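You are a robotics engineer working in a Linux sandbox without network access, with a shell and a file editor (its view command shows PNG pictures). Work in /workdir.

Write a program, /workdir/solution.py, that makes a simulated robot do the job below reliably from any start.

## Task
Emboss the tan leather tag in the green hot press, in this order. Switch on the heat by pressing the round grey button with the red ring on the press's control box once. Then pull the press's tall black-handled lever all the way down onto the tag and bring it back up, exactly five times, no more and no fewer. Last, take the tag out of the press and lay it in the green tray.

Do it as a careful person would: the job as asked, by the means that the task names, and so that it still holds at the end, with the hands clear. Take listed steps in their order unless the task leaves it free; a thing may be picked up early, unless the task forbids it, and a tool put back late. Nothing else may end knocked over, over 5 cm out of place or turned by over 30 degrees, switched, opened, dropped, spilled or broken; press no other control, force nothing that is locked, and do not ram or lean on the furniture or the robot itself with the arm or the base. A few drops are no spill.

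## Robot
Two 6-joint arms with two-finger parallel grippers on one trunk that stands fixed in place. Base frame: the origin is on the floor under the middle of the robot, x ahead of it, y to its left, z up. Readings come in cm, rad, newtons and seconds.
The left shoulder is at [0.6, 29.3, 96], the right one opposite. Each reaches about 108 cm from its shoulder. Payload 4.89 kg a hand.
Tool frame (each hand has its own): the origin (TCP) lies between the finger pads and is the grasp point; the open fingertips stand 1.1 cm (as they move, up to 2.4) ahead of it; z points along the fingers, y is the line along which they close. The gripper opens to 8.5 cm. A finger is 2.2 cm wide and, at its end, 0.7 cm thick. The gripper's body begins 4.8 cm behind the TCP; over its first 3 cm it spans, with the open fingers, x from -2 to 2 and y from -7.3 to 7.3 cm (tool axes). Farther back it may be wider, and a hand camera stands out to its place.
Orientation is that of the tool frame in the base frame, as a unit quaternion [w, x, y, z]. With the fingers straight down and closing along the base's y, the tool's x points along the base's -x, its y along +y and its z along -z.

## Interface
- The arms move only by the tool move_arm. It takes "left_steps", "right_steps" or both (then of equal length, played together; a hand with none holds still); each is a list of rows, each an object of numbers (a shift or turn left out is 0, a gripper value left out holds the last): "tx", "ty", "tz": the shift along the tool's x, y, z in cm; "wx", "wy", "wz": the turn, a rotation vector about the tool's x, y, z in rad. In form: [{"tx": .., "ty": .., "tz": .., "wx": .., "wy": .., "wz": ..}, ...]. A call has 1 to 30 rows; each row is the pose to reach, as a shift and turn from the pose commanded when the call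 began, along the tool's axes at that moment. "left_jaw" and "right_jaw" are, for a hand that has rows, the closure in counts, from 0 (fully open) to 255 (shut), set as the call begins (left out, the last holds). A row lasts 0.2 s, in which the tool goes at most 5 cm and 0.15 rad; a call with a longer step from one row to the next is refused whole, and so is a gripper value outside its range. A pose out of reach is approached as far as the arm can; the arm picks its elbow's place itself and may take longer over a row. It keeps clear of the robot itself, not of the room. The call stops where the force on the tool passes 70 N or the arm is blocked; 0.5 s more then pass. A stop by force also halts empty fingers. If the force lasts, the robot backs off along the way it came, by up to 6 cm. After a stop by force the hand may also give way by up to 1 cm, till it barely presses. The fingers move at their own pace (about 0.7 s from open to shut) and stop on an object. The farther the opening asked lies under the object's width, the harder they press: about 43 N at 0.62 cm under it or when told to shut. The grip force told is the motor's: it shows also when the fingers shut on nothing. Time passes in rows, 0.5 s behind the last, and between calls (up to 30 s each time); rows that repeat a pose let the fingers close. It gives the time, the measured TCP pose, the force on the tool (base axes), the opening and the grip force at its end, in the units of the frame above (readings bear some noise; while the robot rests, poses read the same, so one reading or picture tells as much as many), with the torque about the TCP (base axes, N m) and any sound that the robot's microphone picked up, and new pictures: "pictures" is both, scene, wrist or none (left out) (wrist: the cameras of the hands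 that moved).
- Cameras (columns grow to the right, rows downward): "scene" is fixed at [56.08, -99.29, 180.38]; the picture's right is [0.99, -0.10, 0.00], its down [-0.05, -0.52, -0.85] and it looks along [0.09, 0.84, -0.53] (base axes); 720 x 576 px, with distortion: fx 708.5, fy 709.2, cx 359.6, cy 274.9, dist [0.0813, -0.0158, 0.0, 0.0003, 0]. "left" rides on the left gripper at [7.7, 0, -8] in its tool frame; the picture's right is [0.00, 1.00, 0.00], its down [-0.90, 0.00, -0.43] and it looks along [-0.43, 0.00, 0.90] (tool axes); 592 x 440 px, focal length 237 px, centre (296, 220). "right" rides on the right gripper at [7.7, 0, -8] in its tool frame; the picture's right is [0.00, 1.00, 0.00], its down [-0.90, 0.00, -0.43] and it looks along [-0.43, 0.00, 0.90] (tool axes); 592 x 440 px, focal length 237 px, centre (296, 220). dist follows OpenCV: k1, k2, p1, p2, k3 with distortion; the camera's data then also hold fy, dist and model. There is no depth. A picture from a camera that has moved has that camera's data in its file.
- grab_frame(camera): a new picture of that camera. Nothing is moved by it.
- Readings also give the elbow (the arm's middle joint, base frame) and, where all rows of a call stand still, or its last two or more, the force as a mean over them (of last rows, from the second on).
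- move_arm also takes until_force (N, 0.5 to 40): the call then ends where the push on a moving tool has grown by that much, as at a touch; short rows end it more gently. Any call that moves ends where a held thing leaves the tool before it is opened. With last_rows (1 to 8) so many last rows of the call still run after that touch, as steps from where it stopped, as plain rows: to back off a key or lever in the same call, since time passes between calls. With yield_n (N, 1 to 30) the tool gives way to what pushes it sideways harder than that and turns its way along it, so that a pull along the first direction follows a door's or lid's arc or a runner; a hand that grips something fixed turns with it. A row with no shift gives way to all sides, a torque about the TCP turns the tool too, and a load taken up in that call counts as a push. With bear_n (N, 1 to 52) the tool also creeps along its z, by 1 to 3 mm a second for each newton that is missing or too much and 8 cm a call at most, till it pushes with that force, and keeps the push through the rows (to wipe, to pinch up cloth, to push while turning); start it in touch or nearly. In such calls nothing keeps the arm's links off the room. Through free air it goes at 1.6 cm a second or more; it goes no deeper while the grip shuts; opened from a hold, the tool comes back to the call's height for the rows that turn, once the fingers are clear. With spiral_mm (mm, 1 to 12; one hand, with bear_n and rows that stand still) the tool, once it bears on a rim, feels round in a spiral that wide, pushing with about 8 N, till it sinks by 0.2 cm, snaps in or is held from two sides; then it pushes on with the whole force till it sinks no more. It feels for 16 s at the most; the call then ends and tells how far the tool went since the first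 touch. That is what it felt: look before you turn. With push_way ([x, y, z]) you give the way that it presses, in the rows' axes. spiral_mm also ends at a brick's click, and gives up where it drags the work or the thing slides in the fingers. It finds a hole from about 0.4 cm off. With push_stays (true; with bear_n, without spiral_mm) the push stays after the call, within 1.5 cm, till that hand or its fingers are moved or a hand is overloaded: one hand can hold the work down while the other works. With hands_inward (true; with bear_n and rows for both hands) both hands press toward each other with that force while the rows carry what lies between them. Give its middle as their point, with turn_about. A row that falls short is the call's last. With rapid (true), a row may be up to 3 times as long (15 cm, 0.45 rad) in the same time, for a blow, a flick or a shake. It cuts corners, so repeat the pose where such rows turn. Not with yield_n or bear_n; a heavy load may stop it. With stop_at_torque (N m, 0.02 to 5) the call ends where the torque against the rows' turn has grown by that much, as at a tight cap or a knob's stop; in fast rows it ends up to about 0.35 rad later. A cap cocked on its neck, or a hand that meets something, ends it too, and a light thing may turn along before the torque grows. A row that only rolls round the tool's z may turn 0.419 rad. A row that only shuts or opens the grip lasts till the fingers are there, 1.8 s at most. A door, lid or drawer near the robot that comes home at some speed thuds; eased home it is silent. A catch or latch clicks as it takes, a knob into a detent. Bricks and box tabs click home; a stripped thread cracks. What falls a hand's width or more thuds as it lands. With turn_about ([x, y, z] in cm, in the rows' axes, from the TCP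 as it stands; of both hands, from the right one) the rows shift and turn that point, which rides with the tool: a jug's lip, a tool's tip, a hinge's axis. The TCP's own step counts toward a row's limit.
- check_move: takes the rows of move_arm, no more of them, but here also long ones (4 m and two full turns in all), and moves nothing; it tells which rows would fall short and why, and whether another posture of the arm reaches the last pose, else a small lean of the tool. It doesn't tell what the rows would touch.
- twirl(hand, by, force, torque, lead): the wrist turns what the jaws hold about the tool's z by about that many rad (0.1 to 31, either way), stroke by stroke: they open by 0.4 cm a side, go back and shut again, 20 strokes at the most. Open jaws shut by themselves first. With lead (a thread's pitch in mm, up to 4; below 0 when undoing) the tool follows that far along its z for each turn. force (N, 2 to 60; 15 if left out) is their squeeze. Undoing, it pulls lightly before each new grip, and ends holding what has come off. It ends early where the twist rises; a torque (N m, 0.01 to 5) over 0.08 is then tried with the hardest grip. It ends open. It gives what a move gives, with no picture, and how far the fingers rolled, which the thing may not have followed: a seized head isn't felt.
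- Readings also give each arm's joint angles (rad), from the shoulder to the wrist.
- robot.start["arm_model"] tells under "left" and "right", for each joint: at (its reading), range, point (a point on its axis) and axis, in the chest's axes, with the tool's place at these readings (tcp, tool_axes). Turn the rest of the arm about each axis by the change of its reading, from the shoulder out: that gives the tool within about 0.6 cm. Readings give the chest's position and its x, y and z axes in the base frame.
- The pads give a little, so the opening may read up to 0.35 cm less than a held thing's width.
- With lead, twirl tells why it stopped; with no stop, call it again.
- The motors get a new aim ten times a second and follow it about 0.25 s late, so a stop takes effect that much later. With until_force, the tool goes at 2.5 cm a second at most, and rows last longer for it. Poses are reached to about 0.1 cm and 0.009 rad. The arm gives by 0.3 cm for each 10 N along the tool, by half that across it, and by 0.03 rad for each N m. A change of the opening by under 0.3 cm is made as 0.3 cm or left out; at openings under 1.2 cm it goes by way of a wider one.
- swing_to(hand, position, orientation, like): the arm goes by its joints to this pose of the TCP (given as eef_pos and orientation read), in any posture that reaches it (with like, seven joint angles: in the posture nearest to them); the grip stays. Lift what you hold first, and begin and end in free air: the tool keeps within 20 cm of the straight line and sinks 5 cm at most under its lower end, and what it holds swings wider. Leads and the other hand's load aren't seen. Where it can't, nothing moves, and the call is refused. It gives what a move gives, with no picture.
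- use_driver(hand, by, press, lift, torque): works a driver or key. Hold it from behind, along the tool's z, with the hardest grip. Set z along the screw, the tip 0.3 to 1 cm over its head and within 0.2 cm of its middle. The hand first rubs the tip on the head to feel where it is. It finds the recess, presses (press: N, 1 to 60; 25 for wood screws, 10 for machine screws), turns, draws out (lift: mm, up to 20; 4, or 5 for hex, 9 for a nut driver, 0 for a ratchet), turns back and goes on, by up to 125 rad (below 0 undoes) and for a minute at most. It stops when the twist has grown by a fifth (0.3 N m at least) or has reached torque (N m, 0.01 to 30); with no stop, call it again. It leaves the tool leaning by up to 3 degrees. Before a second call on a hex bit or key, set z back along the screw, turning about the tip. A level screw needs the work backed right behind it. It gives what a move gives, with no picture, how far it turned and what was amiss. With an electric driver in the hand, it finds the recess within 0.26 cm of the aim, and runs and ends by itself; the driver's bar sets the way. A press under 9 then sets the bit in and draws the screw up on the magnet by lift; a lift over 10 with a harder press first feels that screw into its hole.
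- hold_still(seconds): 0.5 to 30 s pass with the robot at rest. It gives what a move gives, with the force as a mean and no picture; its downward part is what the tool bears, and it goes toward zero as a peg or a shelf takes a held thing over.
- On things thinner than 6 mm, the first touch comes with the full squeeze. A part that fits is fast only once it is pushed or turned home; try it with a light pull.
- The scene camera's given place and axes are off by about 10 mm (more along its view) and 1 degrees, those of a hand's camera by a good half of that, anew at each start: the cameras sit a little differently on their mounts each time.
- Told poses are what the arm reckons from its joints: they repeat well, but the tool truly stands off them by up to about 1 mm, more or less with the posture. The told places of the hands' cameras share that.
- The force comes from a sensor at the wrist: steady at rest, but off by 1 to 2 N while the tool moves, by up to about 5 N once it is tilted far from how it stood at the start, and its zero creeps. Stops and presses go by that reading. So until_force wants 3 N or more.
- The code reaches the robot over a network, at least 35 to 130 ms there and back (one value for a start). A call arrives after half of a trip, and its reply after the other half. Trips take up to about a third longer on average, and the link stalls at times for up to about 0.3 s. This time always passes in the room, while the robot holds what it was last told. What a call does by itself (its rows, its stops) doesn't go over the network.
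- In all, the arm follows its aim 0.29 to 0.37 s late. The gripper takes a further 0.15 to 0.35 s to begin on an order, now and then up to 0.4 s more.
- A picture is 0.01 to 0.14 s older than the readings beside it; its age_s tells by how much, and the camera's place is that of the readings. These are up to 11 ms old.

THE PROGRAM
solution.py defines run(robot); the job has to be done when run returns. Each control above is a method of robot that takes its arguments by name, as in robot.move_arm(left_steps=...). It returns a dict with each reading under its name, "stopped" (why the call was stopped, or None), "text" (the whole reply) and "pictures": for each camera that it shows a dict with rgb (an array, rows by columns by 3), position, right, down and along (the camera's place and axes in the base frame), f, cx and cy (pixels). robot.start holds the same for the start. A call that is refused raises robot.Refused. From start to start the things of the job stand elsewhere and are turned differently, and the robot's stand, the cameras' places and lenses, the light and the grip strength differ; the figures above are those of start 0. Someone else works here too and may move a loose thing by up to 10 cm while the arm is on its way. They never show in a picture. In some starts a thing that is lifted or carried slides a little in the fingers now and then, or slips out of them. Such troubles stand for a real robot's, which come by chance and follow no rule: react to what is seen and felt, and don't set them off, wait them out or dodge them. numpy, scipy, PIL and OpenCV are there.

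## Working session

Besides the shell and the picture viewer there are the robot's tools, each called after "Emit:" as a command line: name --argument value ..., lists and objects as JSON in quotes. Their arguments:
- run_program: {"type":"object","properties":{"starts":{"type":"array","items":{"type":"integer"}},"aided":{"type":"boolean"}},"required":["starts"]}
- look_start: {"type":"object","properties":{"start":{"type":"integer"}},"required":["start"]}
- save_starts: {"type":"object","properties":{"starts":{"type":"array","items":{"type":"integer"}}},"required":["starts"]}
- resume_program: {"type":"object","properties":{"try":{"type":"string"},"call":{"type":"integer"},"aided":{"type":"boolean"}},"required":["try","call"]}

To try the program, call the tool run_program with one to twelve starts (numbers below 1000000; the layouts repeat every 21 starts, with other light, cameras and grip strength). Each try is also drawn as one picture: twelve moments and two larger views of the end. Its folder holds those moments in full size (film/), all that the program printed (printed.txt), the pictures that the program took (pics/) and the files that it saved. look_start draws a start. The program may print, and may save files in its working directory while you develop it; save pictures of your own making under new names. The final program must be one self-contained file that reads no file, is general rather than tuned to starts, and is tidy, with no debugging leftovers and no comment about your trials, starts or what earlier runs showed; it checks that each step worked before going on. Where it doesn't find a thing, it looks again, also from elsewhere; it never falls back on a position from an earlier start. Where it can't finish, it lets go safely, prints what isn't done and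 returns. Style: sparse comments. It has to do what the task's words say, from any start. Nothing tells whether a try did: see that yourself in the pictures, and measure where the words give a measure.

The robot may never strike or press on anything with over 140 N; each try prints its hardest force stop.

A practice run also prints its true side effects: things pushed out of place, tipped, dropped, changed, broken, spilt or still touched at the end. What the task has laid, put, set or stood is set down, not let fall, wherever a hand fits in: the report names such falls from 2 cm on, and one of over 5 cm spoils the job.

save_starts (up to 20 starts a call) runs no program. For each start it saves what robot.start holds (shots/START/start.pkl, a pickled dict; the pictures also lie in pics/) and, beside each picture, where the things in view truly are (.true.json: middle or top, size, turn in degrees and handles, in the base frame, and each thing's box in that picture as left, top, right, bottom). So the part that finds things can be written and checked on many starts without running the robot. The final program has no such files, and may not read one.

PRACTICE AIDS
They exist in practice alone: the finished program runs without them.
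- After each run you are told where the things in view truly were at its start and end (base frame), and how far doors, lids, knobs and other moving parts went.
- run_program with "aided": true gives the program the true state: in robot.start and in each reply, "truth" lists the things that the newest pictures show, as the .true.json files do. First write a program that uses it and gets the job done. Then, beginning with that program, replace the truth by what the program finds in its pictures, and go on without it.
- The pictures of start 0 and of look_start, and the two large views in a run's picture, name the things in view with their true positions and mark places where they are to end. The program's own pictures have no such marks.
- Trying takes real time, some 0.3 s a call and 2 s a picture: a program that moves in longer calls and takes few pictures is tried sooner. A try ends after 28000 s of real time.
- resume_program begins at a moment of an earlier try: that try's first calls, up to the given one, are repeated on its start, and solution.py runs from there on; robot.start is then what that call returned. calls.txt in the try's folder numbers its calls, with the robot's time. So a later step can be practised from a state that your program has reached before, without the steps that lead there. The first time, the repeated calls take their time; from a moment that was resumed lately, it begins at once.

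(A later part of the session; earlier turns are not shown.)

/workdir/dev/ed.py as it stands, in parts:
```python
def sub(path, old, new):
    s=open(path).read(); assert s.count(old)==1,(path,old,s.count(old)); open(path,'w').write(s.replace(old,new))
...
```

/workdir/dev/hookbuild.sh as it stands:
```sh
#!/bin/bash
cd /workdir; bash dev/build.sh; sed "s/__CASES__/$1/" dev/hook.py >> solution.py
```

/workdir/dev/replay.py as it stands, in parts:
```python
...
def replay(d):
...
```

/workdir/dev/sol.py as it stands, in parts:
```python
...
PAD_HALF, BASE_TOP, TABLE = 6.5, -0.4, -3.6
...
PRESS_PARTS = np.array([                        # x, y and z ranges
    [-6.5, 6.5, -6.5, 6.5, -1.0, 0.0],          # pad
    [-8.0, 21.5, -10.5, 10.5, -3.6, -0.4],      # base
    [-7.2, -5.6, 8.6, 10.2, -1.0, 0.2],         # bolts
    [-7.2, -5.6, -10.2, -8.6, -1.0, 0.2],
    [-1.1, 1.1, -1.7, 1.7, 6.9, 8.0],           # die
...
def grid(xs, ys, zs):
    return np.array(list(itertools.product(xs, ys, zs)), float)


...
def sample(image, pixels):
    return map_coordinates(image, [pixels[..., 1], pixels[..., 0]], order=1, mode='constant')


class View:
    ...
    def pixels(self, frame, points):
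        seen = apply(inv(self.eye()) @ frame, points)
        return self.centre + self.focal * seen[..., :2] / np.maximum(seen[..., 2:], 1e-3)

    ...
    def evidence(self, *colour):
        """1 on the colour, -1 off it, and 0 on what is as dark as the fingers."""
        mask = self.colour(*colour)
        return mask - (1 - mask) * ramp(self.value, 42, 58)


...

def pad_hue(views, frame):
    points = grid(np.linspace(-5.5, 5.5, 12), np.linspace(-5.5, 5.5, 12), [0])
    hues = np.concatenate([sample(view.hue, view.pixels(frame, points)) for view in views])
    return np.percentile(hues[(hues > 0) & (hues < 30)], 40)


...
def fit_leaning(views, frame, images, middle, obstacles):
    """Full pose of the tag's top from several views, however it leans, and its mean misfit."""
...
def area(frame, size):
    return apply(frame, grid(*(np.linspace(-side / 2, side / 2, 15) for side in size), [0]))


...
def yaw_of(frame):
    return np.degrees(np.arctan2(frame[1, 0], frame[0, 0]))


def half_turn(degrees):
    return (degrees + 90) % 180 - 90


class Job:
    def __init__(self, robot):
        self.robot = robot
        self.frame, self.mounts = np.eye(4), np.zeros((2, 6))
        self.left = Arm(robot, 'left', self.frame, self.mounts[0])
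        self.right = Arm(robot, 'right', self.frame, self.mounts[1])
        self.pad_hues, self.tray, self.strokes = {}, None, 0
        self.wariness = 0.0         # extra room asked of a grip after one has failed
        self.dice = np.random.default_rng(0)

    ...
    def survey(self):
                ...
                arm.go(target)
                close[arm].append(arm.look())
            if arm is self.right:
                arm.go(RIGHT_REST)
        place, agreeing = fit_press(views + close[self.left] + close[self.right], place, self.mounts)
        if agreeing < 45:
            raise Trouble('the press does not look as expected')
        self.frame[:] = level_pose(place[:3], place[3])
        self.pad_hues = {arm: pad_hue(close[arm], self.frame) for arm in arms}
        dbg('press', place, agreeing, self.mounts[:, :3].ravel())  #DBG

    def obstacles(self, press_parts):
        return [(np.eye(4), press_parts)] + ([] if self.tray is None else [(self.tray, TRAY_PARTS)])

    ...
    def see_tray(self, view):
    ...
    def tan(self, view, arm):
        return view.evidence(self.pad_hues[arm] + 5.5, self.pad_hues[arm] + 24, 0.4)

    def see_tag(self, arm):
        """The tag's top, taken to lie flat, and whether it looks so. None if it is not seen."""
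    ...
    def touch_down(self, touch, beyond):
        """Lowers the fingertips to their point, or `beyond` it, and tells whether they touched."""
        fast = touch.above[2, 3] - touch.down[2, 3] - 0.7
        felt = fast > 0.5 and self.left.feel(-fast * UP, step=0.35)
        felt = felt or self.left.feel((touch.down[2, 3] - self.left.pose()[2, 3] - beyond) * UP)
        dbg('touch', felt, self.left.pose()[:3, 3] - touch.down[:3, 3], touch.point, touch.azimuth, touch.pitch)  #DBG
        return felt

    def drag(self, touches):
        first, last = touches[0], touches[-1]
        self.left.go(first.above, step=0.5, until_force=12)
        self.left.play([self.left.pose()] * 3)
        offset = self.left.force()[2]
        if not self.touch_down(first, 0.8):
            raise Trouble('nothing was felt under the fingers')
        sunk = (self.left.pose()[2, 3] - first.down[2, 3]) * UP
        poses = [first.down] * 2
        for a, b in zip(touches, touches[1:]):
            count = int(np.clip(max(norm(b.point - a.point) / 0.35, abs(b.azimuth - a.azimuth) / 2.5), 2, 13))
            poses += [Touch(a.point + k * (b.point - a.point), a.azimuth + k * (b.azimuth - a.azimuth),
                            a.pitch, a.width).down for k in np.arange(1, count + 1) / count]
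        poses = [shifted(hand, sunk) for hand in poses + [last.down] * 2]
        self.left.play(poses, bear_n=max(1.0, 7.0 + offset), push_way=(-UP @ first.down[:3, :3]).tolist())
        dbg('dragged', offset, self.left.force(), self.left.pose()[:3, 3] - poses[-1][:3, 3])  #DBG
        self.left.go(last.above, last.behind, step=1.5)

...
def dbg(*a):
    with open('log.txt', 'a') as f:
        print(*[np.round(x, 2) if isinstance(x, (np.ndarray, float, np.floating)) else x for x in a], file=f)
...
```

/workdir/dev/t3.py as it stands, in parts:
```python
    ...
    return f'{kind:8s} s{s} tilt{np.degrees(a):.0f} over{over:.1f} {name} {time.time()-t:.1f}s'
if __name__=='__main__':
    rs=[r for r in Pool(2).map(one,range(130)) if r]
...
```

View /tmp/m.png

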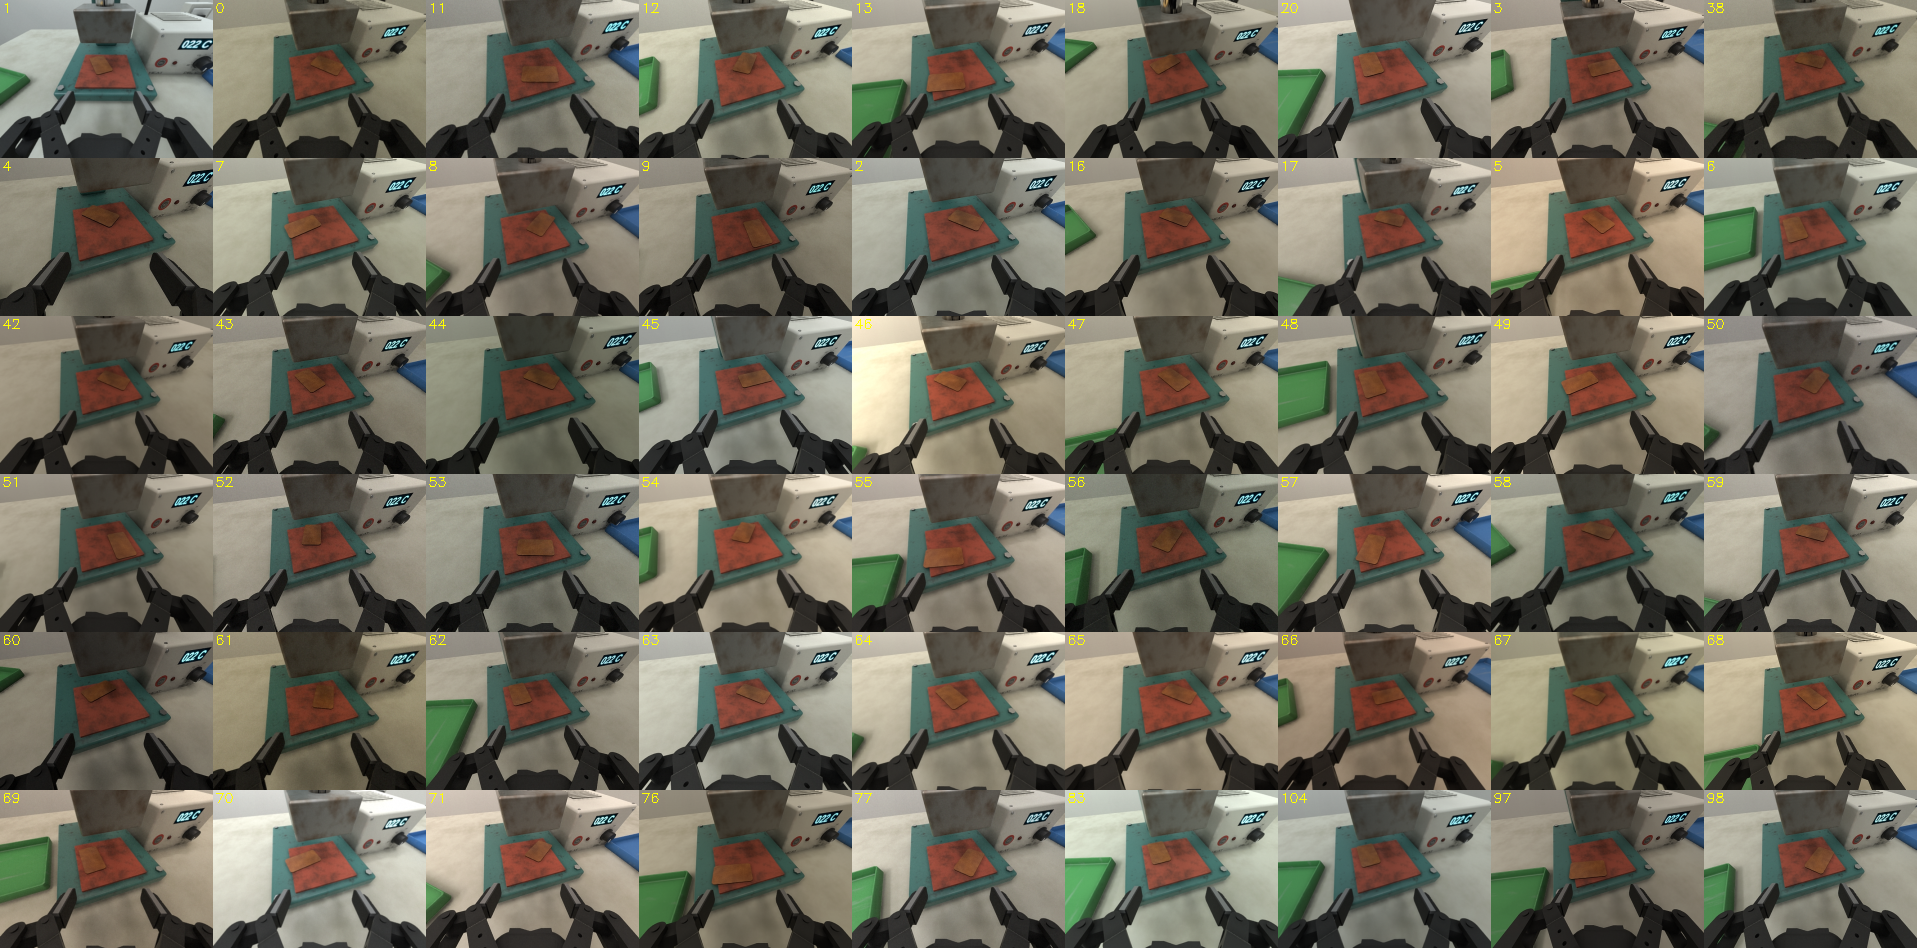

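```bash
cd /workdir && cat dev/replay.py | head -60; cat dev/lib.py | head -60; cat runs/015_start104/pics/100_left.json
```

```text
import sys,time,pickle;sys.path.insert(0,'/workdir/dev')
from vis import load;from truth import *;import sol;from sol import *
from PIL import Image
np.set_printoptions(suppress=True,linewidth=200,precision=2)
sol.dbg=lambda *a:None
class R: pass
def replay(d):
    s=int(d.split('start')[-1]);r=R();r.start=pickle.load(open(f'/workdir/shots/{s%21}/start.pkl','rb'));j=Job(r)
    fl=sorted(glob.glob(f'{d}/pics/*_left.png'));fr=sorted(glob.glob(f'{d}/pics/*_right.png'))
    L=[View(load(f[:-4]),j.mounts[0]) for f in fl];V=[View(load(f[:-4]),j.mounts[1]) for f in fr]
    for v,f in zip(L+V,fl+fr):v.name=f
    g=spot_press(L[:2]+V[:2]);g,_=fit_press(L[:2]+V[:2],g,j.mounts);g,_=fit_press(L[:6]+V[:6],g,j.mounts)
    j.frame[:]=level_pose(g[:3],g[3]);j.pad_hues={j.left:pad_hue(L[2:6],j.frame),j.right:pad_hue(V[2:6],j.frame)}
    return j,L,V,truth(s)
import numpy as np, cv2
from scipy.spatial.transform import Rotation as Rot, Slerp

def unit(v):
    v=np.asarray(v,float); return v/np.linalg.norm(v)
def rotv(v): return Rot.from_rotvec(v).as_matrix()
def frame(z,x):
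    z=unit(z); x=unit(np.asarray(x,float)-z*np.dot(x,z)); return np.column_stack([x,np.cross(z,x),z])
def aim(az,pitch,roll=0):
    """tool z at azimuth az, pitch below horizontal (deg); roll 0 = camera above"""
    a,p=np.radians([az,pitch])
    z=np.array([np.cos(a)*np.cos(p),np.sin(a)*np.cos(p),-np.sin(p)])
    x=np.array([np.cos(a)*np.sin(p),np.sin(a)*np.sin(p),np.cos(p)])
    return frame(z,x)@rotv([0,0,np.radians(roll)])
def q2R(q): return Rot.from_quat([q[1],q[2],q[3],q[0]]).as_matrix()
def R2q(R):
    q=Rot.from_matrix(R).as_quat(); return [float(q[3]),float(q[0]),float(q[1]),float(q[2])]

class Kin:
    def __init__(s,start,side):
        m=start['arm_model'][side]
        C=np.array(start['chest axes']).T; o=np.array(start['chest position'])
        s.idx=[i for i,a in enumerate(m['axis']) if np.linalg.norm(a)>0.5]
        s.at=np.array(m['at'])[s.idx]; s.rng=np.array(m['range'])[s.idx]
        s.pt=np.array(m['point'])[s.idx]@C.T+o
        s.ax=np.array([unit(C@np.array(m['axis'][i])) for i in s.idx])
        s.tcp=C@np.array(m['tcp'])+o; s.R=Rot.from_matrix(C@np.array(m['tool_axes']).T).as_matrix()
    def fk(s,q):
        R=np.eye(3);t=np.zeros(3);P=[];A=[]
        for i in range(6):
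            P.append(R@s.pt[i]+t);A.append(R@s.ax[i])
            r=cv2.Rodrigues(s.ax[i]*(q[i]-s.at[i]))[0]
            t=t+R@(s.pt[i]-r@s.pt[i]);R=R@r
        return R@s.tcp+t,R@s.R,np.array(P),np.array(A)
    def ik(s,p,R,q,it=40):
        q=np.array(q,float)
        for k in range(it):
            p1,R1,P,A=s.fk(q)
            e=np.r_[p-p1,30*cv2.Rodrigues(R@R1.T)[0].ravel()]
            J=np.vstack([np.cross(A,p1-P).T,30*A.T])
            if np.linalg.norm(e)<0.02: return q,np.linalg.svd(J)[1][-1]
            d=J.T@np.linalg.solve(J@J.T+0.5*np.eye(6),e)
            q+=d*min(1,0.4/np.abs(d).max())
        return None,0
    def margin(s,q): return np.minimum(q-s.rng[:,0],s.rng[:,1]-q).min()

def interp(p0,R0,p1,R1,dl=4.0,da=0.12):
    w=Rot.from_matrix(R0.T@R1).as_rotvec()
    n=int(max(1,np.ceil(np.linalg.norm(p1-p0)/dl),np.ceil(np.linalg.norm(w)/da)))
    return [(p0+(p1-p0)*k/n,R0@rotv(w*k/n)) for k in range(1,n+1)]

class Arm:
    def __init__(s,robot,side):
        s.robot=robot;s.side=side;s.kin=Kin(robot.start,side) if 'arm_model' in robot.start else None;s.take(robot.start)
    def take(s,r):
        s.r=r;s.p=np.array(r[s.side+'_eef_pos']);s.R=q2R(r[s.side+'_orientation'])
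        s.q=np.array(r[s.side+'_joint angles'])[[0,1,3,4,5,6]];s.F=np.array(r[s.side+'_contact_force']);s.w=r[s.side+'_gripper_width'];return r
    def play(s,poses,jaw=None,**kw):
        for i in range(0,len(poses),30):
            rows=[]
{"position": [74.37, 2.78, 93.58], "right": [-0.1787, -0.984, 0.0029], "down": [-0.9281, 0.1675, -0.3324], "along": [0.3267, -0.062, -0.9431], "f": 236.6, "cx": 296.0, "cy": 220.0, "age_s": 0.048}
```

```bash
cd /workdir && nproc && bash dev/build.sh && cp solution.py dev/sol.py && cat dev/build.sh && cat > dev/c1.py <<'E'
import sys;sys.path.insert(0,'/workdir/dev')
from replay import *
from multiprocessing import Pool
def one(d):
    try:
        j,L,V,tr=replay(d)
    except Exception as e:
        return d,None
    def warm(views,pts):
        c=np.concatenate([np.stack([sample(v.rgb[...,k],v.pixels(j.frame,pts)) for k in range(3)],1) for v in views])
        c=c[c.max(1)>50]
        return 1-np.median(c[:,2]/c[:,0])
    front=grid(np.linspace(-14,-10,5),np.linspace(-8,8,9),[TABLE])
    w=warm(L[2:6],front); wr=warm(V[2:6],front)
    sats=[];tabs=[]
    for v in L[5::1][:25]:
        ph=j.pad_hues[j.left]
        j.tan=lambda view,arm:view.evidence(ph+5.5,ph+24,1-(1-w)*0.76)
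        j.left.look=lambda:v
        j.see_tray=lambda view:True
        try: tag,flat=j.see_tag(j.left)
        except Exception as e: continue
        if tag is not None:
            px=v.pixels(j.frame,area(tag,(6,3)))
            s=sample(v.saturation,px);val=sample(v.value,px)
            sats.append((np.median(s[val>50]),tag[2,3]))
        pts=np.vstack([grid(np.linspace(-16,-10,13),np.linspace(-8,30,60),[TABLE]),grid(np.linspace(-10,15,30),np.linspace(12,35,30),[TABLE])])
        px=v.pixels(j.frame,pts);s=sample(v.saturation,px);h=sample(v.hue,px);val=sample(v.value,px)
        ok=(val>45)&(h>ph+4)&(h<ph+26)
        if ok.sum()>300: tabs.append(np.percentile(s[ok],90))
    return d,(w,wr,j.pad_hues[j.left],sats,tabs)
if __name__=='__main__':
    ds={}
    for d in sorted(glob.glob('/workdir/runs/0*_start*')):
        if int(d.split('/')[-1][:3])>=6: ds[int(d.split('start')[-1])]=d
    with Pool(4) as p: res=p.map(one,list(ds.values()))
    pickle.dump(res,open('/tmp/c1.pkl','wb'))
    for d,r in sorted([x for x in res if x[1]],key=lambda x:x[1][0]):
        w,wr,ph,sats,tabs=r;sats=np.array(sats).reshape(-1,2)
        on=sats[sats[:,1]>0,0];off=sats[sats[:,1]<0,0]
        f=lambda a:'%.2f'%np.nanmin(a) if len(a) else ' -- '
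        print(d.split('/')[-1].ljust(13),'w %.2f %.2f hue %.0f'%(w,wr,ph),'pad',f(on),'off',f(off),'table','%.2f'%max(tabs) if tabs else ' -- ','thr %.2f'%(1-(1-w)*.76))
E
OMP_NUM_THREADS=1 timeout 560 python3 dev/c1.py 2>&1 | grep -v Warn
```

```text
2
1093 solution.py
#!/bin/bash
# usage: build.sh [final]
cd /workdir
cat dev/parts/a_head.py dev/parts/b_vision.py dev/parts/c_arm.py dev/parts/d_job.py > dev/sol.py
if [ "$1" = final ]; then grep -v '#DBG' dev/sol.py > solution.py
else cat >> dev/sol.py <<'F'


def dbg(*a):
    with open('log.txt', 'a') as f:
        print(*[np.round(x, 2) if isinstance(x, (np.ndarray, float, np.floating)) else x for x in a], file=f)
np.set_printoptions(suppress=True, linewidth=200)
F
cp dev/sol.py solution.py; fi
python -m pyflakes solution.py 2>/dev/null; python -c "import ast;ast.parse(open('solution.py').read())"; wc -l solution.py
008_start1    w 0.02 0.12 hue 10 pad 0.55 off 0.47 table  --  thr 0.25
015_start104  w 0.06 0.10 hue 11 pad 0.55 off 0.40 table  --  thr 0.28
010_start45   w 0.07 0.08 hue 10 pad 0.57 off 0.46 table  --  thr 0.29
015_start83   w 0.07 0.09 hue 12 pad 0.57 off 0.45 table  --  thr 0.29
014_start70   w 0.07 -0.01 hue 10 pad 0.57 off 0.40 table  --  thr 0.30
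008_start2    w 0.08 0.10 hue 11 pad 0.56 off 0.49 table  --  thr 0.30
013_start63   w 0.10 0.15 hue 11 pad 0.57 off 0.51 table  --  thr 0.31
015_start98   w 0.11 0.09 hue 11 pad 0.61 off 0.51 table  --  thr 0.32
009_start6    w 0.11 0.14 hue 12 pad 0.59 off 0.53 table  --  thr 0.32
015_start77   w 0.11 0.15 hue 10 pad 0.61 off 0.47 table  --  thr 0.32
014_start53   w 0.11 0.09 hue 12 pad 0.62 off 0.51 table  --  thr 0.33
011_start50   w 0.12 0.16 hue 10 pad 0.57 off 0.47 table  --  thr 0.33
006_start11   w 0.13 0.22 hue 11 pad 0.60 off  --  table  --  thr 0.34
009_start20   w 0.13 0.10 hue 11 pad 0.57 off 0.51 table  --  thr 0.34
011_start56   w 0.13 0.16 hue 14 pad 0.64 off 0.54 table  --  thr 0.34
013_start58   w 0.14 0.19 hue 13 pad 0.57 off 0.46 table  --  thr 0.35
009_start12   w 0.14 0.15 hue 12 pad 0.58 off 0.55 table  --  thr 0.35
006_start7    w 0.14 0.20 hue 13 pad 0.61 off  --  table  --  thr 0.35
014_start59   w 0.15 0.13 hue 11 pad 0.57 off 0.48 table  --  thr 0.35
011_start52   w 0.15 0.10 hue 11 pad 0.61 off 0.46 table  --  thr 0.35
006_start13   w 0.15 0.17 hue 12 pad 0.64 off  --  table  --  thr 0.35
013_start44   w 0.15 0.15 hue 14 pad 0.65 off 0.51 table  --  thr 0.35
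015_start62   w 0.16 0.08 hue 11 pad 0.63 off 0.48 table  --  thr 0.36
009_start17   w 0.16 0.15 hue 11 pad 0.59 off 0.55 table  --  thr 0.36
011_start55   w 0.16 0.21 hue 11 pad 0.62 off 0.54 table  --  thr 0.36
008_start4    w 0.16 0.12 hue 12 pad 0.64 off 0.58 table  --  thr 0.36
011_start43   w 0.16 0.09 hue 12 pad 0.64 off 0.58 table  --  thr 0.36
013_start64   w 0.17 0.17 hue 12 pad 0.62 off 0.54 table  --  thr 0.37
010_start48   w 0.17 0.15 hue 12 pad 0.61 off 0.52 table  --  thr 0.37
015_start97   w 0.17 0.21 hue 11 pad 0.65 off 0.55 table  --  thr 0.37
013_start60   w 0.17 0.12 hue 11 pad 0.69 off 0.52 table  --  thr 0.37
006_start8    w 0.17 0.18 hue 11 pad 0.62 off  --  table  --  thr 0.37
009_start18   w 0.17 0.13 hue 12 pad 0.66 off 0.56 table  --  thr 0.37
014_start71   w 0.17 0.13 hue 11 pad 0.59 off 0.51 table 0.63 thr 0.37
006_start9    w 0.18 0.09 hue 12 pad 0.64 off  --  table  --  thr 0.38
013_start57   w 0.18 0.17 hue 12 pad 0.65 off 0.50 table  --  thr 0.38
011_start51   w 0.18 0.22 hue 12 pad 0.63 off 0.52 table  --  thr 0.38
008_start3    w 0.19 0.19 hue 11 pad 0.60 off 0.59 table  --  thr 0.38
011_start47   w 0.19 0.18 hue 13 pad 0.64 off 0.54 table  --  thr 0.38
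009_start16   w 0.19 0.12 hue 12 pad 0.62 off 0.57 table  --  thr 0.38
012_start54   w 0.19 0.17 hue 12 pad 0.63 off 0.50 table  --  thr 0.38
006_start38   w 0.19 0.15 hue 13 pad 0.46 off  --  table  --  thr 0.39
007_start0    w 0.20 0.23 hue 14 pad 0.64 off 0.58 table  --  thr 0.39
010_start42   w 0.21 0.12 hue 12 pad 0.66 off 0.58 table  --  thr 0.40
014_start76   w 0.21 0.22 hue 13 pad 0.67 off 0.58 table  --  thr 0.40
014_start69   w 0.22 0.19 hue 12 pad 0.64 off 0.53 table 0.21 thr 0.40
013_start65   w 0.22 0.20 hue 12 pad 0.64 off 0.55 table  --  thr 0.40
010_start49   w 0.22 0.21 hue 12 pad 0.66 off 0.54 table  --  thr 0.41
010_start46   w 0.22 0.12 hue 13 pad 0.65 off 0.60 table  --  thr 0.41
014_start68   w 0.23 0.17 hue 13 pad 0.65 off 0.55 table  --  thr 0.41
013_start67   w 0.24 0.22 hue 14 pad 0.67 off 0.57 table  --  thr 0.42
009_start5    w 0.26 0.21 hue 12 pad 0.67 off 0.59 table 0.55 thr 0.44
013_start61   w 0.27 0.19 hue 14 pad 0.72 off 0.57 table  --  thr 0.44
013_start66   w 0.27 0.22 hue 12 pad 0.66 off 0.56 table 0.55 thr 0.45
```

```bash
cd /workdir && cat dev/ed.py && cat > /tmp/e.py <<'E'
import sys;sys.path.insert(0,'/workdir/dev')
from ed import *
sub(B,'''def pad_hue(views, frame):
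    points = grid(np.linspace(-5.5, 5.5, 12), np.linspace(-5.5, 5.5, 12), [0])
    hues = np.concatenate([sample(view.hue, view.pixels(frame, points)) for view in views])
    return np.percentile(hues[(hues > 0) & (hues < 30)], 40)
''','''def tan_colour(views, frame):
    """The tag's hues and least saturation in this light, judged by the pad and the table."""
    span = np.linspace(-5.5, 5.5, 12)
    pad, table = grid(span, span, [0]), grid(span / 2 - 12, span, [TABLE])
    hues = np.concatenate([sample(view.hue, view.pixels(frame, pad)) for view in views])
    red, blue = (np.concatenate([sample(view.rgb[..., k], view.pixels(frame, table)) for view in views])
                 for k in (0, 2))
    pad_hue = np.percentile(hues[(hues > 0) & (hues < 30)], 40)
    coolness = np.median(blue[red > 50] / red[red > 50]) if (red > 50).any() else 0.85
    return pad_hue + 5.5, pad_hue + 24, np.clip(1 - 0.76 * coolness, 0.27, 0.45)
''')
sub(D,'self.pad_hues, self.tray, self.strokes = {}, None, 0','self.tans, self.tray, self.strokes = {}, None, 0')
sub(D,'self.pad_hues = {arm: pad_hue(close[arm], self.frame) for arm in arms}','self.tans = {arm: tan_colour(close[arm], self.frame) for arm in arms}')
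sub(D,'return view.evidence(self.pad_hues[arm] + 5.5, self.pad_hues[arm] + 24, 0.4)','return view.evidence(*self.tans[arm])')
sub(D,"dbg('press', place, agreeing, self.mounts[:, :3].ravel())","dbg('press', place, agreeing, self.mounts[:, :3].ravel(), np.array(list(self.tans.values())).ravel())")
E
python3 /tmp/e.py && sed -i 's/j.pad_hues={j.left:pad_hue(L\[2:6\],j.frame),j.right:pad_hue(V\[2:6\],j.frame)}/j.tans={j.left:tan_colour(L[2:6],j.frame),j.right:tan_colour(V[2:6],j.frame)}/' dev/replay.py && bash dev/build.sh && cat > dev/c2.py <<'E'
import sys;sys.path.insert(0,'/workdir/dev')
from replay import *
sol.dbg=lambda *a:print(*[np.round(x,2) if isinstance(x,(np.ndarray,float,np.floating)) else x for x in a])
j,L,V,tr=replay('/workdir/runs/015_start104')
print(j.tans.values())
by={v.name[-12:-9]:v for v in L}
for names in (('073','075','077'),('092','095','097')):
    vs=[by[n] for n in names]
    for v in vs: j.see_tray(v)
    tag,m=fit_leaning(vs,j.frame,[j.tan(v,j.left) for v in vs],np.array([-1.6,14,-2.0]),j.obstacles(PRESS_PARTS))
    print(tag[:3,3],half_turn(yaw_of(tag)),tag[:3,2],m)
for n in ('088','090','100','101'):
    j.left.look=lambda:by[n]
    print(n,j.see_tag(j.left)[1])
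E
python3 dev/c2.py
```

```text
def sub(path, old, new):
    s=open(path).read(); assert s.count(old)==1,(path,old,s.count(old)); open(path,'w').write(s.replace(old,new))
def between(path, start, end, new):
    s=open(path).read(); i=s.index(start); j=s.index(end,i+1) if end else len(s); open(path,'w').write(s[:i]+new+s[j:])
A,B,C,D=['/workdir/dev/parts/'+n+'.py' for n in('a_head','b_vision','c_arm','d_job')]
1099 solution.py
dict_values([(np.float32(16.020388), np.float32(34.520386), np.float32(0.28239143)), (np.float32(16.251955), np.float32(34.751953), np.float32(0.3129295))])
  tray [-0.73 24.97] 75.62 0.65 0.02
  tray [-0.7  25.04] 75.31 0.77 0.03
  tray [-0.7 25. ] 75.38 0.8 0.03
[-1.1  13.64 -2.23] -14.665481963228046 [-0.11 -0.45  0.88] 0.06932225153441132
  tray [-0.71 25.05] 76.92 0.74 0.03
  tray [-0.65 25.28] 75.69 0.83 0.03
  tray [-0.72 25.24] 75.31 0.85 0.03
[-1.63 13.78 -2.85] -13.698464599226682 [ 0.   -0.23  0.97] 0.0928120217185304
  tray [-0.73 25.31] 75.98 0.57 0.01
tag [-1.61 13.84 -3.3 ] -14.02 0.82 0.11
088 False
  tray [-1.1 25.4] 75.97 0.97 0.03
tag [-1.64 13.95 -3.3 ] -14.03 0.95 0.01
090 False
  tray [-0.69 25.32] 75.83 0.9 0.01
tag [-1.51 13.98 -3.3 ] -15.25 0.92 0.05
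100 False
  tray [-0.67 25.35] 75.93 0.9 0.01
tag [-1.5  13.98 -3.3 ] -15.26 0.91 0.06
101 False
```

```bash
cd /workdir && cat > /tmp/e.py <<'E'
import sys;sys.path.insert(0,'/workdir/dev')
from ed import *
sub(D,"if not self.touch_down(first, 0.8):","if not self.touch_down(first, 0.8 + max(0, first.point[2] - last.point[2])):")
E
python3 /tmp/e.py && cat dev/hook.py && bash dev/hookbuild.sh "[('rim',-1.5,1.2),('base',0.3,2.5)]"
```

```text
# ---- development hook: drops the tag on purpose at an edge, skips heat and lever
import time as _time
CASES = __CASES__
def run(robot):
    job = Job(robot)
    seed = int(np.asarray(robot.start['pictures']['left']['rgb'], np.int64).sum())
    dice = np.random.default_rng(seed)
    kind, lo, hi = CASES[dice.integers(len(CASES))]
    off = dice.uniform(lo, hi)
    print('case', kind, round(off, 2))
    plain = job.travel
    state = {'armed': True}
    def travel(target, width, holding=False):
        if not (holding and state['armed']):
            return plain(target, width, holding)
        state['armed'] = False
        real_go = job.left.go
        def go(*waypoints, step=4.0, **options):
            poses = [job.left.pose()]
            for w in waypoints:
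                poses += line(poses[-1], w, 0.1)
            rel = inv(poses[0]) @ shifted(state['tag'], (TRAVEL_HEIGHT) * UP)
            mids = np.array([(p @ rel)[:3, 3] for p in poses])
            if kind == 'pad':
                d = np.abs(mids[:, :2]).max(1) - 6.5
            elif kind == 'base':
                d = np.maximum(mids[:, 1] - 10.5, -8 - mids[:, 0])
            else:
                d = 8.6 - np.abs(apply(inv(job.tray), mids)[:, :2]).max(1)
            k = int(np.argmax(d > off))
            dbg('DROP', kind, off, mids[k])
            real_go(*poses[10:k:10], poses[k], step=step)
            job.left.set_width(5.6)
            real_go(*poses[k:-1:10], poses[-1], step=step)
        job.left.go = go
        try:
            plain(target, width, holding)
        finally:
            del job.left.go
    job.travel = travel
    plain_plan = job.plan_next
    def plan_next(tag, in_tray):
        t = _time.process_time(); state['tag'] = tag
        try:
            action, touches = plain_plan(tag, in_tray)
        finally:
            dbg('plan time', _time.process_time() - t)
        dbg('plan', getattr(action,"func",action).__name__, touches[0].point, touches[0].azimuth, touches[0].pitch, '->', touches[-1].point, touches[-1].azimuth)
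        return action, touches
    job.plan_next = plan_next
    try:
        job.survey()
        job.centre_tag()
        job.deliver_tag()
        print('Done')
    except (Trouble, robot.Refused) as trouble:
        print('FAILED', trouble)
1099 solution.py
```

Emit:
run_program --starts '[104,70,125,146]' --aided true

```text
start 104: the program ran to its end; ended at 147 s after 78 calls; force stops 0; side effects: none; picture: runs/016_start104/film.png
truly, at the start (base frame, cm): press lever middle [88.8, -7.0, 116.6], turned to -0.0 degrees (shut 0.0, open 90.0); tan leather tag middle [84.6, -9.2, 78.3], turned 2.0 degrees; tray for finished tags top [81.3, 13.1, 74.8], turned -105.0 degrees
truly, at the end (base frame, cm): heat switch of the press middle [83.0, -26.5, 79.0], slid to -0.0 (shut 0.0, open 0.2); press lever middle [88.8, -7.0, 116.6], turned to -0.0 degrees (shut 0.0, open 90.0); tan leather tag middle [81.1, 13.1, 75.1], turned -20.0 degrees; tray for finished tags top [81.3, 13.3, 74.8], turned -104.0 degrees; tray for finished tags middle [81.3, 13.3, 75.7], turned -104.0 degrees; heated die middle [82.0, -12.0, 91.3], slid to -0.0 (shut 0.0, open 6.9); temperature dial of the press middle [81.9, -36.5, 79.3], turned to 0.0 degrees (shut 0.0, open 270.0); tray of blank tags middle [73.0, -64.7, 75.7], turned 0.0 degrees
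truly, parts that move: press lever turns from 0 (shut) to 90 (open) degrees: -0 at the start, -0 to -0 on the way, -0 at the end; heated die slides from 0 (shut) to 69 (open) mm: -0 at the start, -0 to -0 on the way, -0 at the end; temperature dial of the press turns from 0 (shut) to 270 (open) degrees: 0 at the start, 0 to 0 on the way, 0 at the end; heat switch of the press slides from 0 (shut) to 2 (open) mm: -0 at the start, -0 to -0 on the way, -0 at the end
case rim -1.11
Trying again: the tag slipped from the fingers.
Done

start 70: the program ran to its end; ended at 119 s after 70 calls; force stops 0; side effects: none; picture: runs/016_start70/film.png
truly, at the start (base frame, cm): heat switch of the press middle [83.0, -21.5, 79.0], slid to -0.0 (shut 0.0, open 0.2); press lever middle [88.8, -2.0, 116.6], turned to -0.0 degrees (shut 0.0, open 90.0); tan leather tag middle [82.9, -3.5, 78.3], turned 103.0 degrees; tray for finished tags top [94.3, 34.3, 74.8], turned 99.0 degrees
truly, at the end (base frame, cm): heat switch of the press middle [83.0, -21.5, 79.0], slid to -0.0 (shut 0.0, open 0.2); press lever middle [88.8, -2.0, 116.6], turned to -0.0 degrees (shut 0.0, open 90.0); tan leather tag middle [91.9, 27.5, 75.1], turned -172.0 degrees; tray for finished tags top [94.3, 34.3, 74.8], turned 98.0 degrees; heated die middle [82.0, -7.0, 91.3], slid to -0.0 (shut 0.0, open 6.9); temperature dial of the press middle [81.9, -31.5, 79.3], turned to 0.0 degrees (shut 0.0, open 270.0); tray of blank tags middle [76.5, -52.0, 75.7], turned 0.0 degrees
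truly, parts that move: heat switch of the press slides from 0 (shut) to 2 (open) mm: -0 at the start, -0 to -0 on the way, -0 at the end; press lever turns from 0 (shut) to 90 (open) degrees: -0 at the start, -0 to -0 on the way, -0 at the end; heated die slides from 0 (shut) to 69 (open) mm: -0 at the start, -0 to -0 on the way, -0 at the end; temperature dial of the press turns from 0 (shut) to 270 (open) degrees: 0 at the start, 0 to 0 on the way, 0 at the end; glue scale tare button slides from 0 (shut) to 2 (open) mm: -0 at the start, -0 to -0 on the way, -0 at the end
case rim 0.02
Trying again: the tag slipped from the fingers.
Done

start 125: the program ran to its end; ended at 153 s after 91 calls; force stops 0; side effects: none; picture: runs/016_start125/film.png
truly, at the start (base frame, cm): press lever middle [88.8, -7.0, 116.6], turned to -0.0 degrees (shut 0.0, open 90.0); tan leather tag middle [84.6, -9.2, 78.3], turned 2.0 degrees; tray for finished tags top [81.3, 13.1, 74.8], turned -105.0 degrees
truly, at the end (base frame, cm): heat switch of the press middle [83.0, -26.5, 79.0], slid to -0.0 (shut 0.0, open 0.2); press lever middle [88.8, -7.0, 116.6], turned to -0.0 degrees (shut 0.0, open 90.0); tan leather tag middle [81.0, 13.5, 75.1], turned -20.0 degrees; tray for finished tags top [81.3, 13.4, 74.8], turned -104.0 degrees; tray for finished tags middle [81.3, 13.4, 75.7], turned -104.0 degrees; heated die middle [82.0, -12.0, 91.3], slid to -0.0 (shut 0.0, open 6.9); temperature dial of the press middle [81.9, -36.5, 79.3], turned to 0.0 degrees (shut 0.0, open 270.0); tray of blank tags middle [73.0, -64.7, 75.7], turned 0.0 degrees
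truly, parts that move: press lever turns from 0 (shut) to 90 (open) degrees: -0 at the start, -0 to -0 on the way, -0 at the end; heated die slides from 0 (shut) to 69 (open) mm: -0 at the start, -0 to -0 on the way, -0 at the end; temperature dial of the press turns from 0 (shut) to 270 (open) degrees: 0 at the start, 0 to 0 on the way, 0 at the end; heat switch of the press slides from 0 (shut) to 2 (open) mm: -0 at the start, -0 to -0 on the way, -0 at the end
case base 2.02
Trying again: the tag slipped from the fingers.
Trying again: the left arm did not arrive (stopped in row 9 (left hand): the held thing left the tool; the commanded pose is now the measured one).
Done

start 146: the program ran to its end; ended at 135 s after 78 calls; force stops 0; side effects: none; picture: runs/016_start146/film.png
truly, at the start (base frame, cm): press lever middle [88.8, -7.0, 116.6], turned to -0.0 degrees (shut 0.0, open 90.0); tan leather tag middle [84.6, -9.2, 78.3], turned 2.0 degrees; tray for finished tags top [81.3, 13.1, 74.8], turned -105.0 degrees
truly, at the end (base frame, cm): heat switch of the press middle [83.0, -26.5, 79.0], slid to -0.0 (shut 0.0, open 0.2); press lever middle [88.8, -7.0, 116.6], turned to -0.0 degrees (shut 0.0, open 90.0); tan leather tag middle [81.1, 13.7, 75.1], turned -20.0 degrees; tray for finished tags top [81.3, 13.5, 74.8], turned -104.0 degrees; tray for finished tags middle [81.3, 13.5, 75.7], turned -104.0 degrees; heated die middle [82.0, -12.0, 91.3], slid to -0.0 (shut 0.0, open 6.9); temperature dial of the press middle [81.9, -36.5, 79.3], turned to 0.0 degrees (shut 0.0, open 270.0); tray of blank tags middle [73.0, -64.7, 75.7], turned 0.0 degrees
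truly, parts that move: press lever turns from 0 (shut) to 90 (open) degrees: -0 at the start, -0 to -0 on the way, -0 at the end; heated die slides from 0 (shut) to 69 (open) mm: -0 at the start, -0 to -0 on the way, -0 at the end; temperature dial of the press turns from 0 (shut) to 270 (open) degrees: 0 at the start, 0 to 0 on the way, 0 at the end; heat switch of the press slides from 0 (shut) to 2 (open) mm: -0 at the start, -0 to -0 on the way, -0 at the end
case base 0.54
Trying again: the tag slipped from the fingers.
Done
```

```bash
cd /workdir && bash dev/build.sh final && grep -n -i 'dbg\|hook\|open(\|truth\|log\.txt' solution.py; awk '{ if (length($0)>120) print FILENAME": "FNR": "length($0) }' solution.py; python3 - <<'E'
import ast,re,collections
s=open('/workdir/solution.py').read();t=ast.parse(s)
defs=set()
for n in ast.walk(t):
    if isinstance(n,(ast.FunctionDef,ast.ClassDef)):defs.add(n.name)
    if isinstance(n,ast.Name) and isinstance(n.ctx,ast.Store):defs.add(n.id)
    if isinstance(n,ast.Attribute) and isinstance(n.ctx,ast.Store):defs.add(n.attr)
    if isinstance(n,ast.alias):defs.add(n.asname or n.name)
c=collections.Counter(re.findall(r'\w+',s))
print([d for d in defs if c[d]<2])
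for f in ast.walk(t):
    if isinstance(f,ast.FunctionDef):
        st={n.id for n in ast.walk(f) if isinstance(n,ast.Name) and isinstance(n.ctx,ast.Store)}|{a.arg for a in f.args.args}
        ld={n.id for n in ast.walk(f) if isinstance(n,ast.Name) and isinstance(n.ctx,ast.Load)}
        if st-ld-{'_','self'}: print(f.name,st-ld-{'_','self'})
E
grep -n '#' solution.py | head -50; cp solution.py dev/final_v3.py
```

```text
1080 solution.py
['run']
12:# The press's frame: origin on the middle of the red pad, x toward the column, z up.
20:PRESS_PARTS = np.array([                        # x, y and z ranges
21:    [-6.5, 6.5, -6.5, 6.5, -1.0, 0.0],          # pad
22:    [-8.0, 21.5, -10.5, 10.5, -3.6, -0.4],      # base
23:    [-7.2, -5.6, 8.6, 10.2, -1.0, 0.2],         # bolts
25:    [-1.1, 1.1, -1.7, 1.7, 6.9, 8.0],           # die
26:    [-3.5, 3.5, -4.25, 4.25, 7.7, 12.4],        # heated block
27:    [-1.5, 1.5, -1.5, 1.5, 12.0, 22.0],         # ram
28:    [-3.3, 12.0, -3.6, 6.6, 21.5, 33.0],        # head
29:    [3.0, 12.0, 3.5, 6.5, 31.0, 55.0],          # raised lever
30:    [12.0, 20.0, -3.7, 3.7, -0.4, 30.5],        # column
31:    [1.1, 19.0, -28.5, -11.0, -3.6, 8.9],       # control box
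32:    [-1.7, 1.0, -26.5, -22.5, -0.8, 3.2],       # dial
44:TRAVEL_HEIGHT = 0.9                             # of the fingertips over the pad
52:# ---------------------------------------------------------------- geometry
128:# ------------------------------------------------------------------ vision
353:# -------------------------------------------------------------------- arms
382:    POSTURE = (0.1, 0.3, 1.6, 0.2, -1.6, 0.0)       # elbow up, wrist bent down
478:# --------------------------------------------------------------- the job
489:TURN_FOLLOWED = 0.77        # share of the fingertips' turn that a dragged tag follows
490:TURN_PER_CM = 9.0           # degrees that it follows for each cm that it slides
491:NEAREST_DRAG = -17.0        # keeps a dragged tag off the table's front edge
560:        self.wariness = 0.0         # extra room asked of a grip after one has failed
563:    # Finding things
704:    # Planning for the left hand
845:    # Handling the tag
976:    # The steps
```

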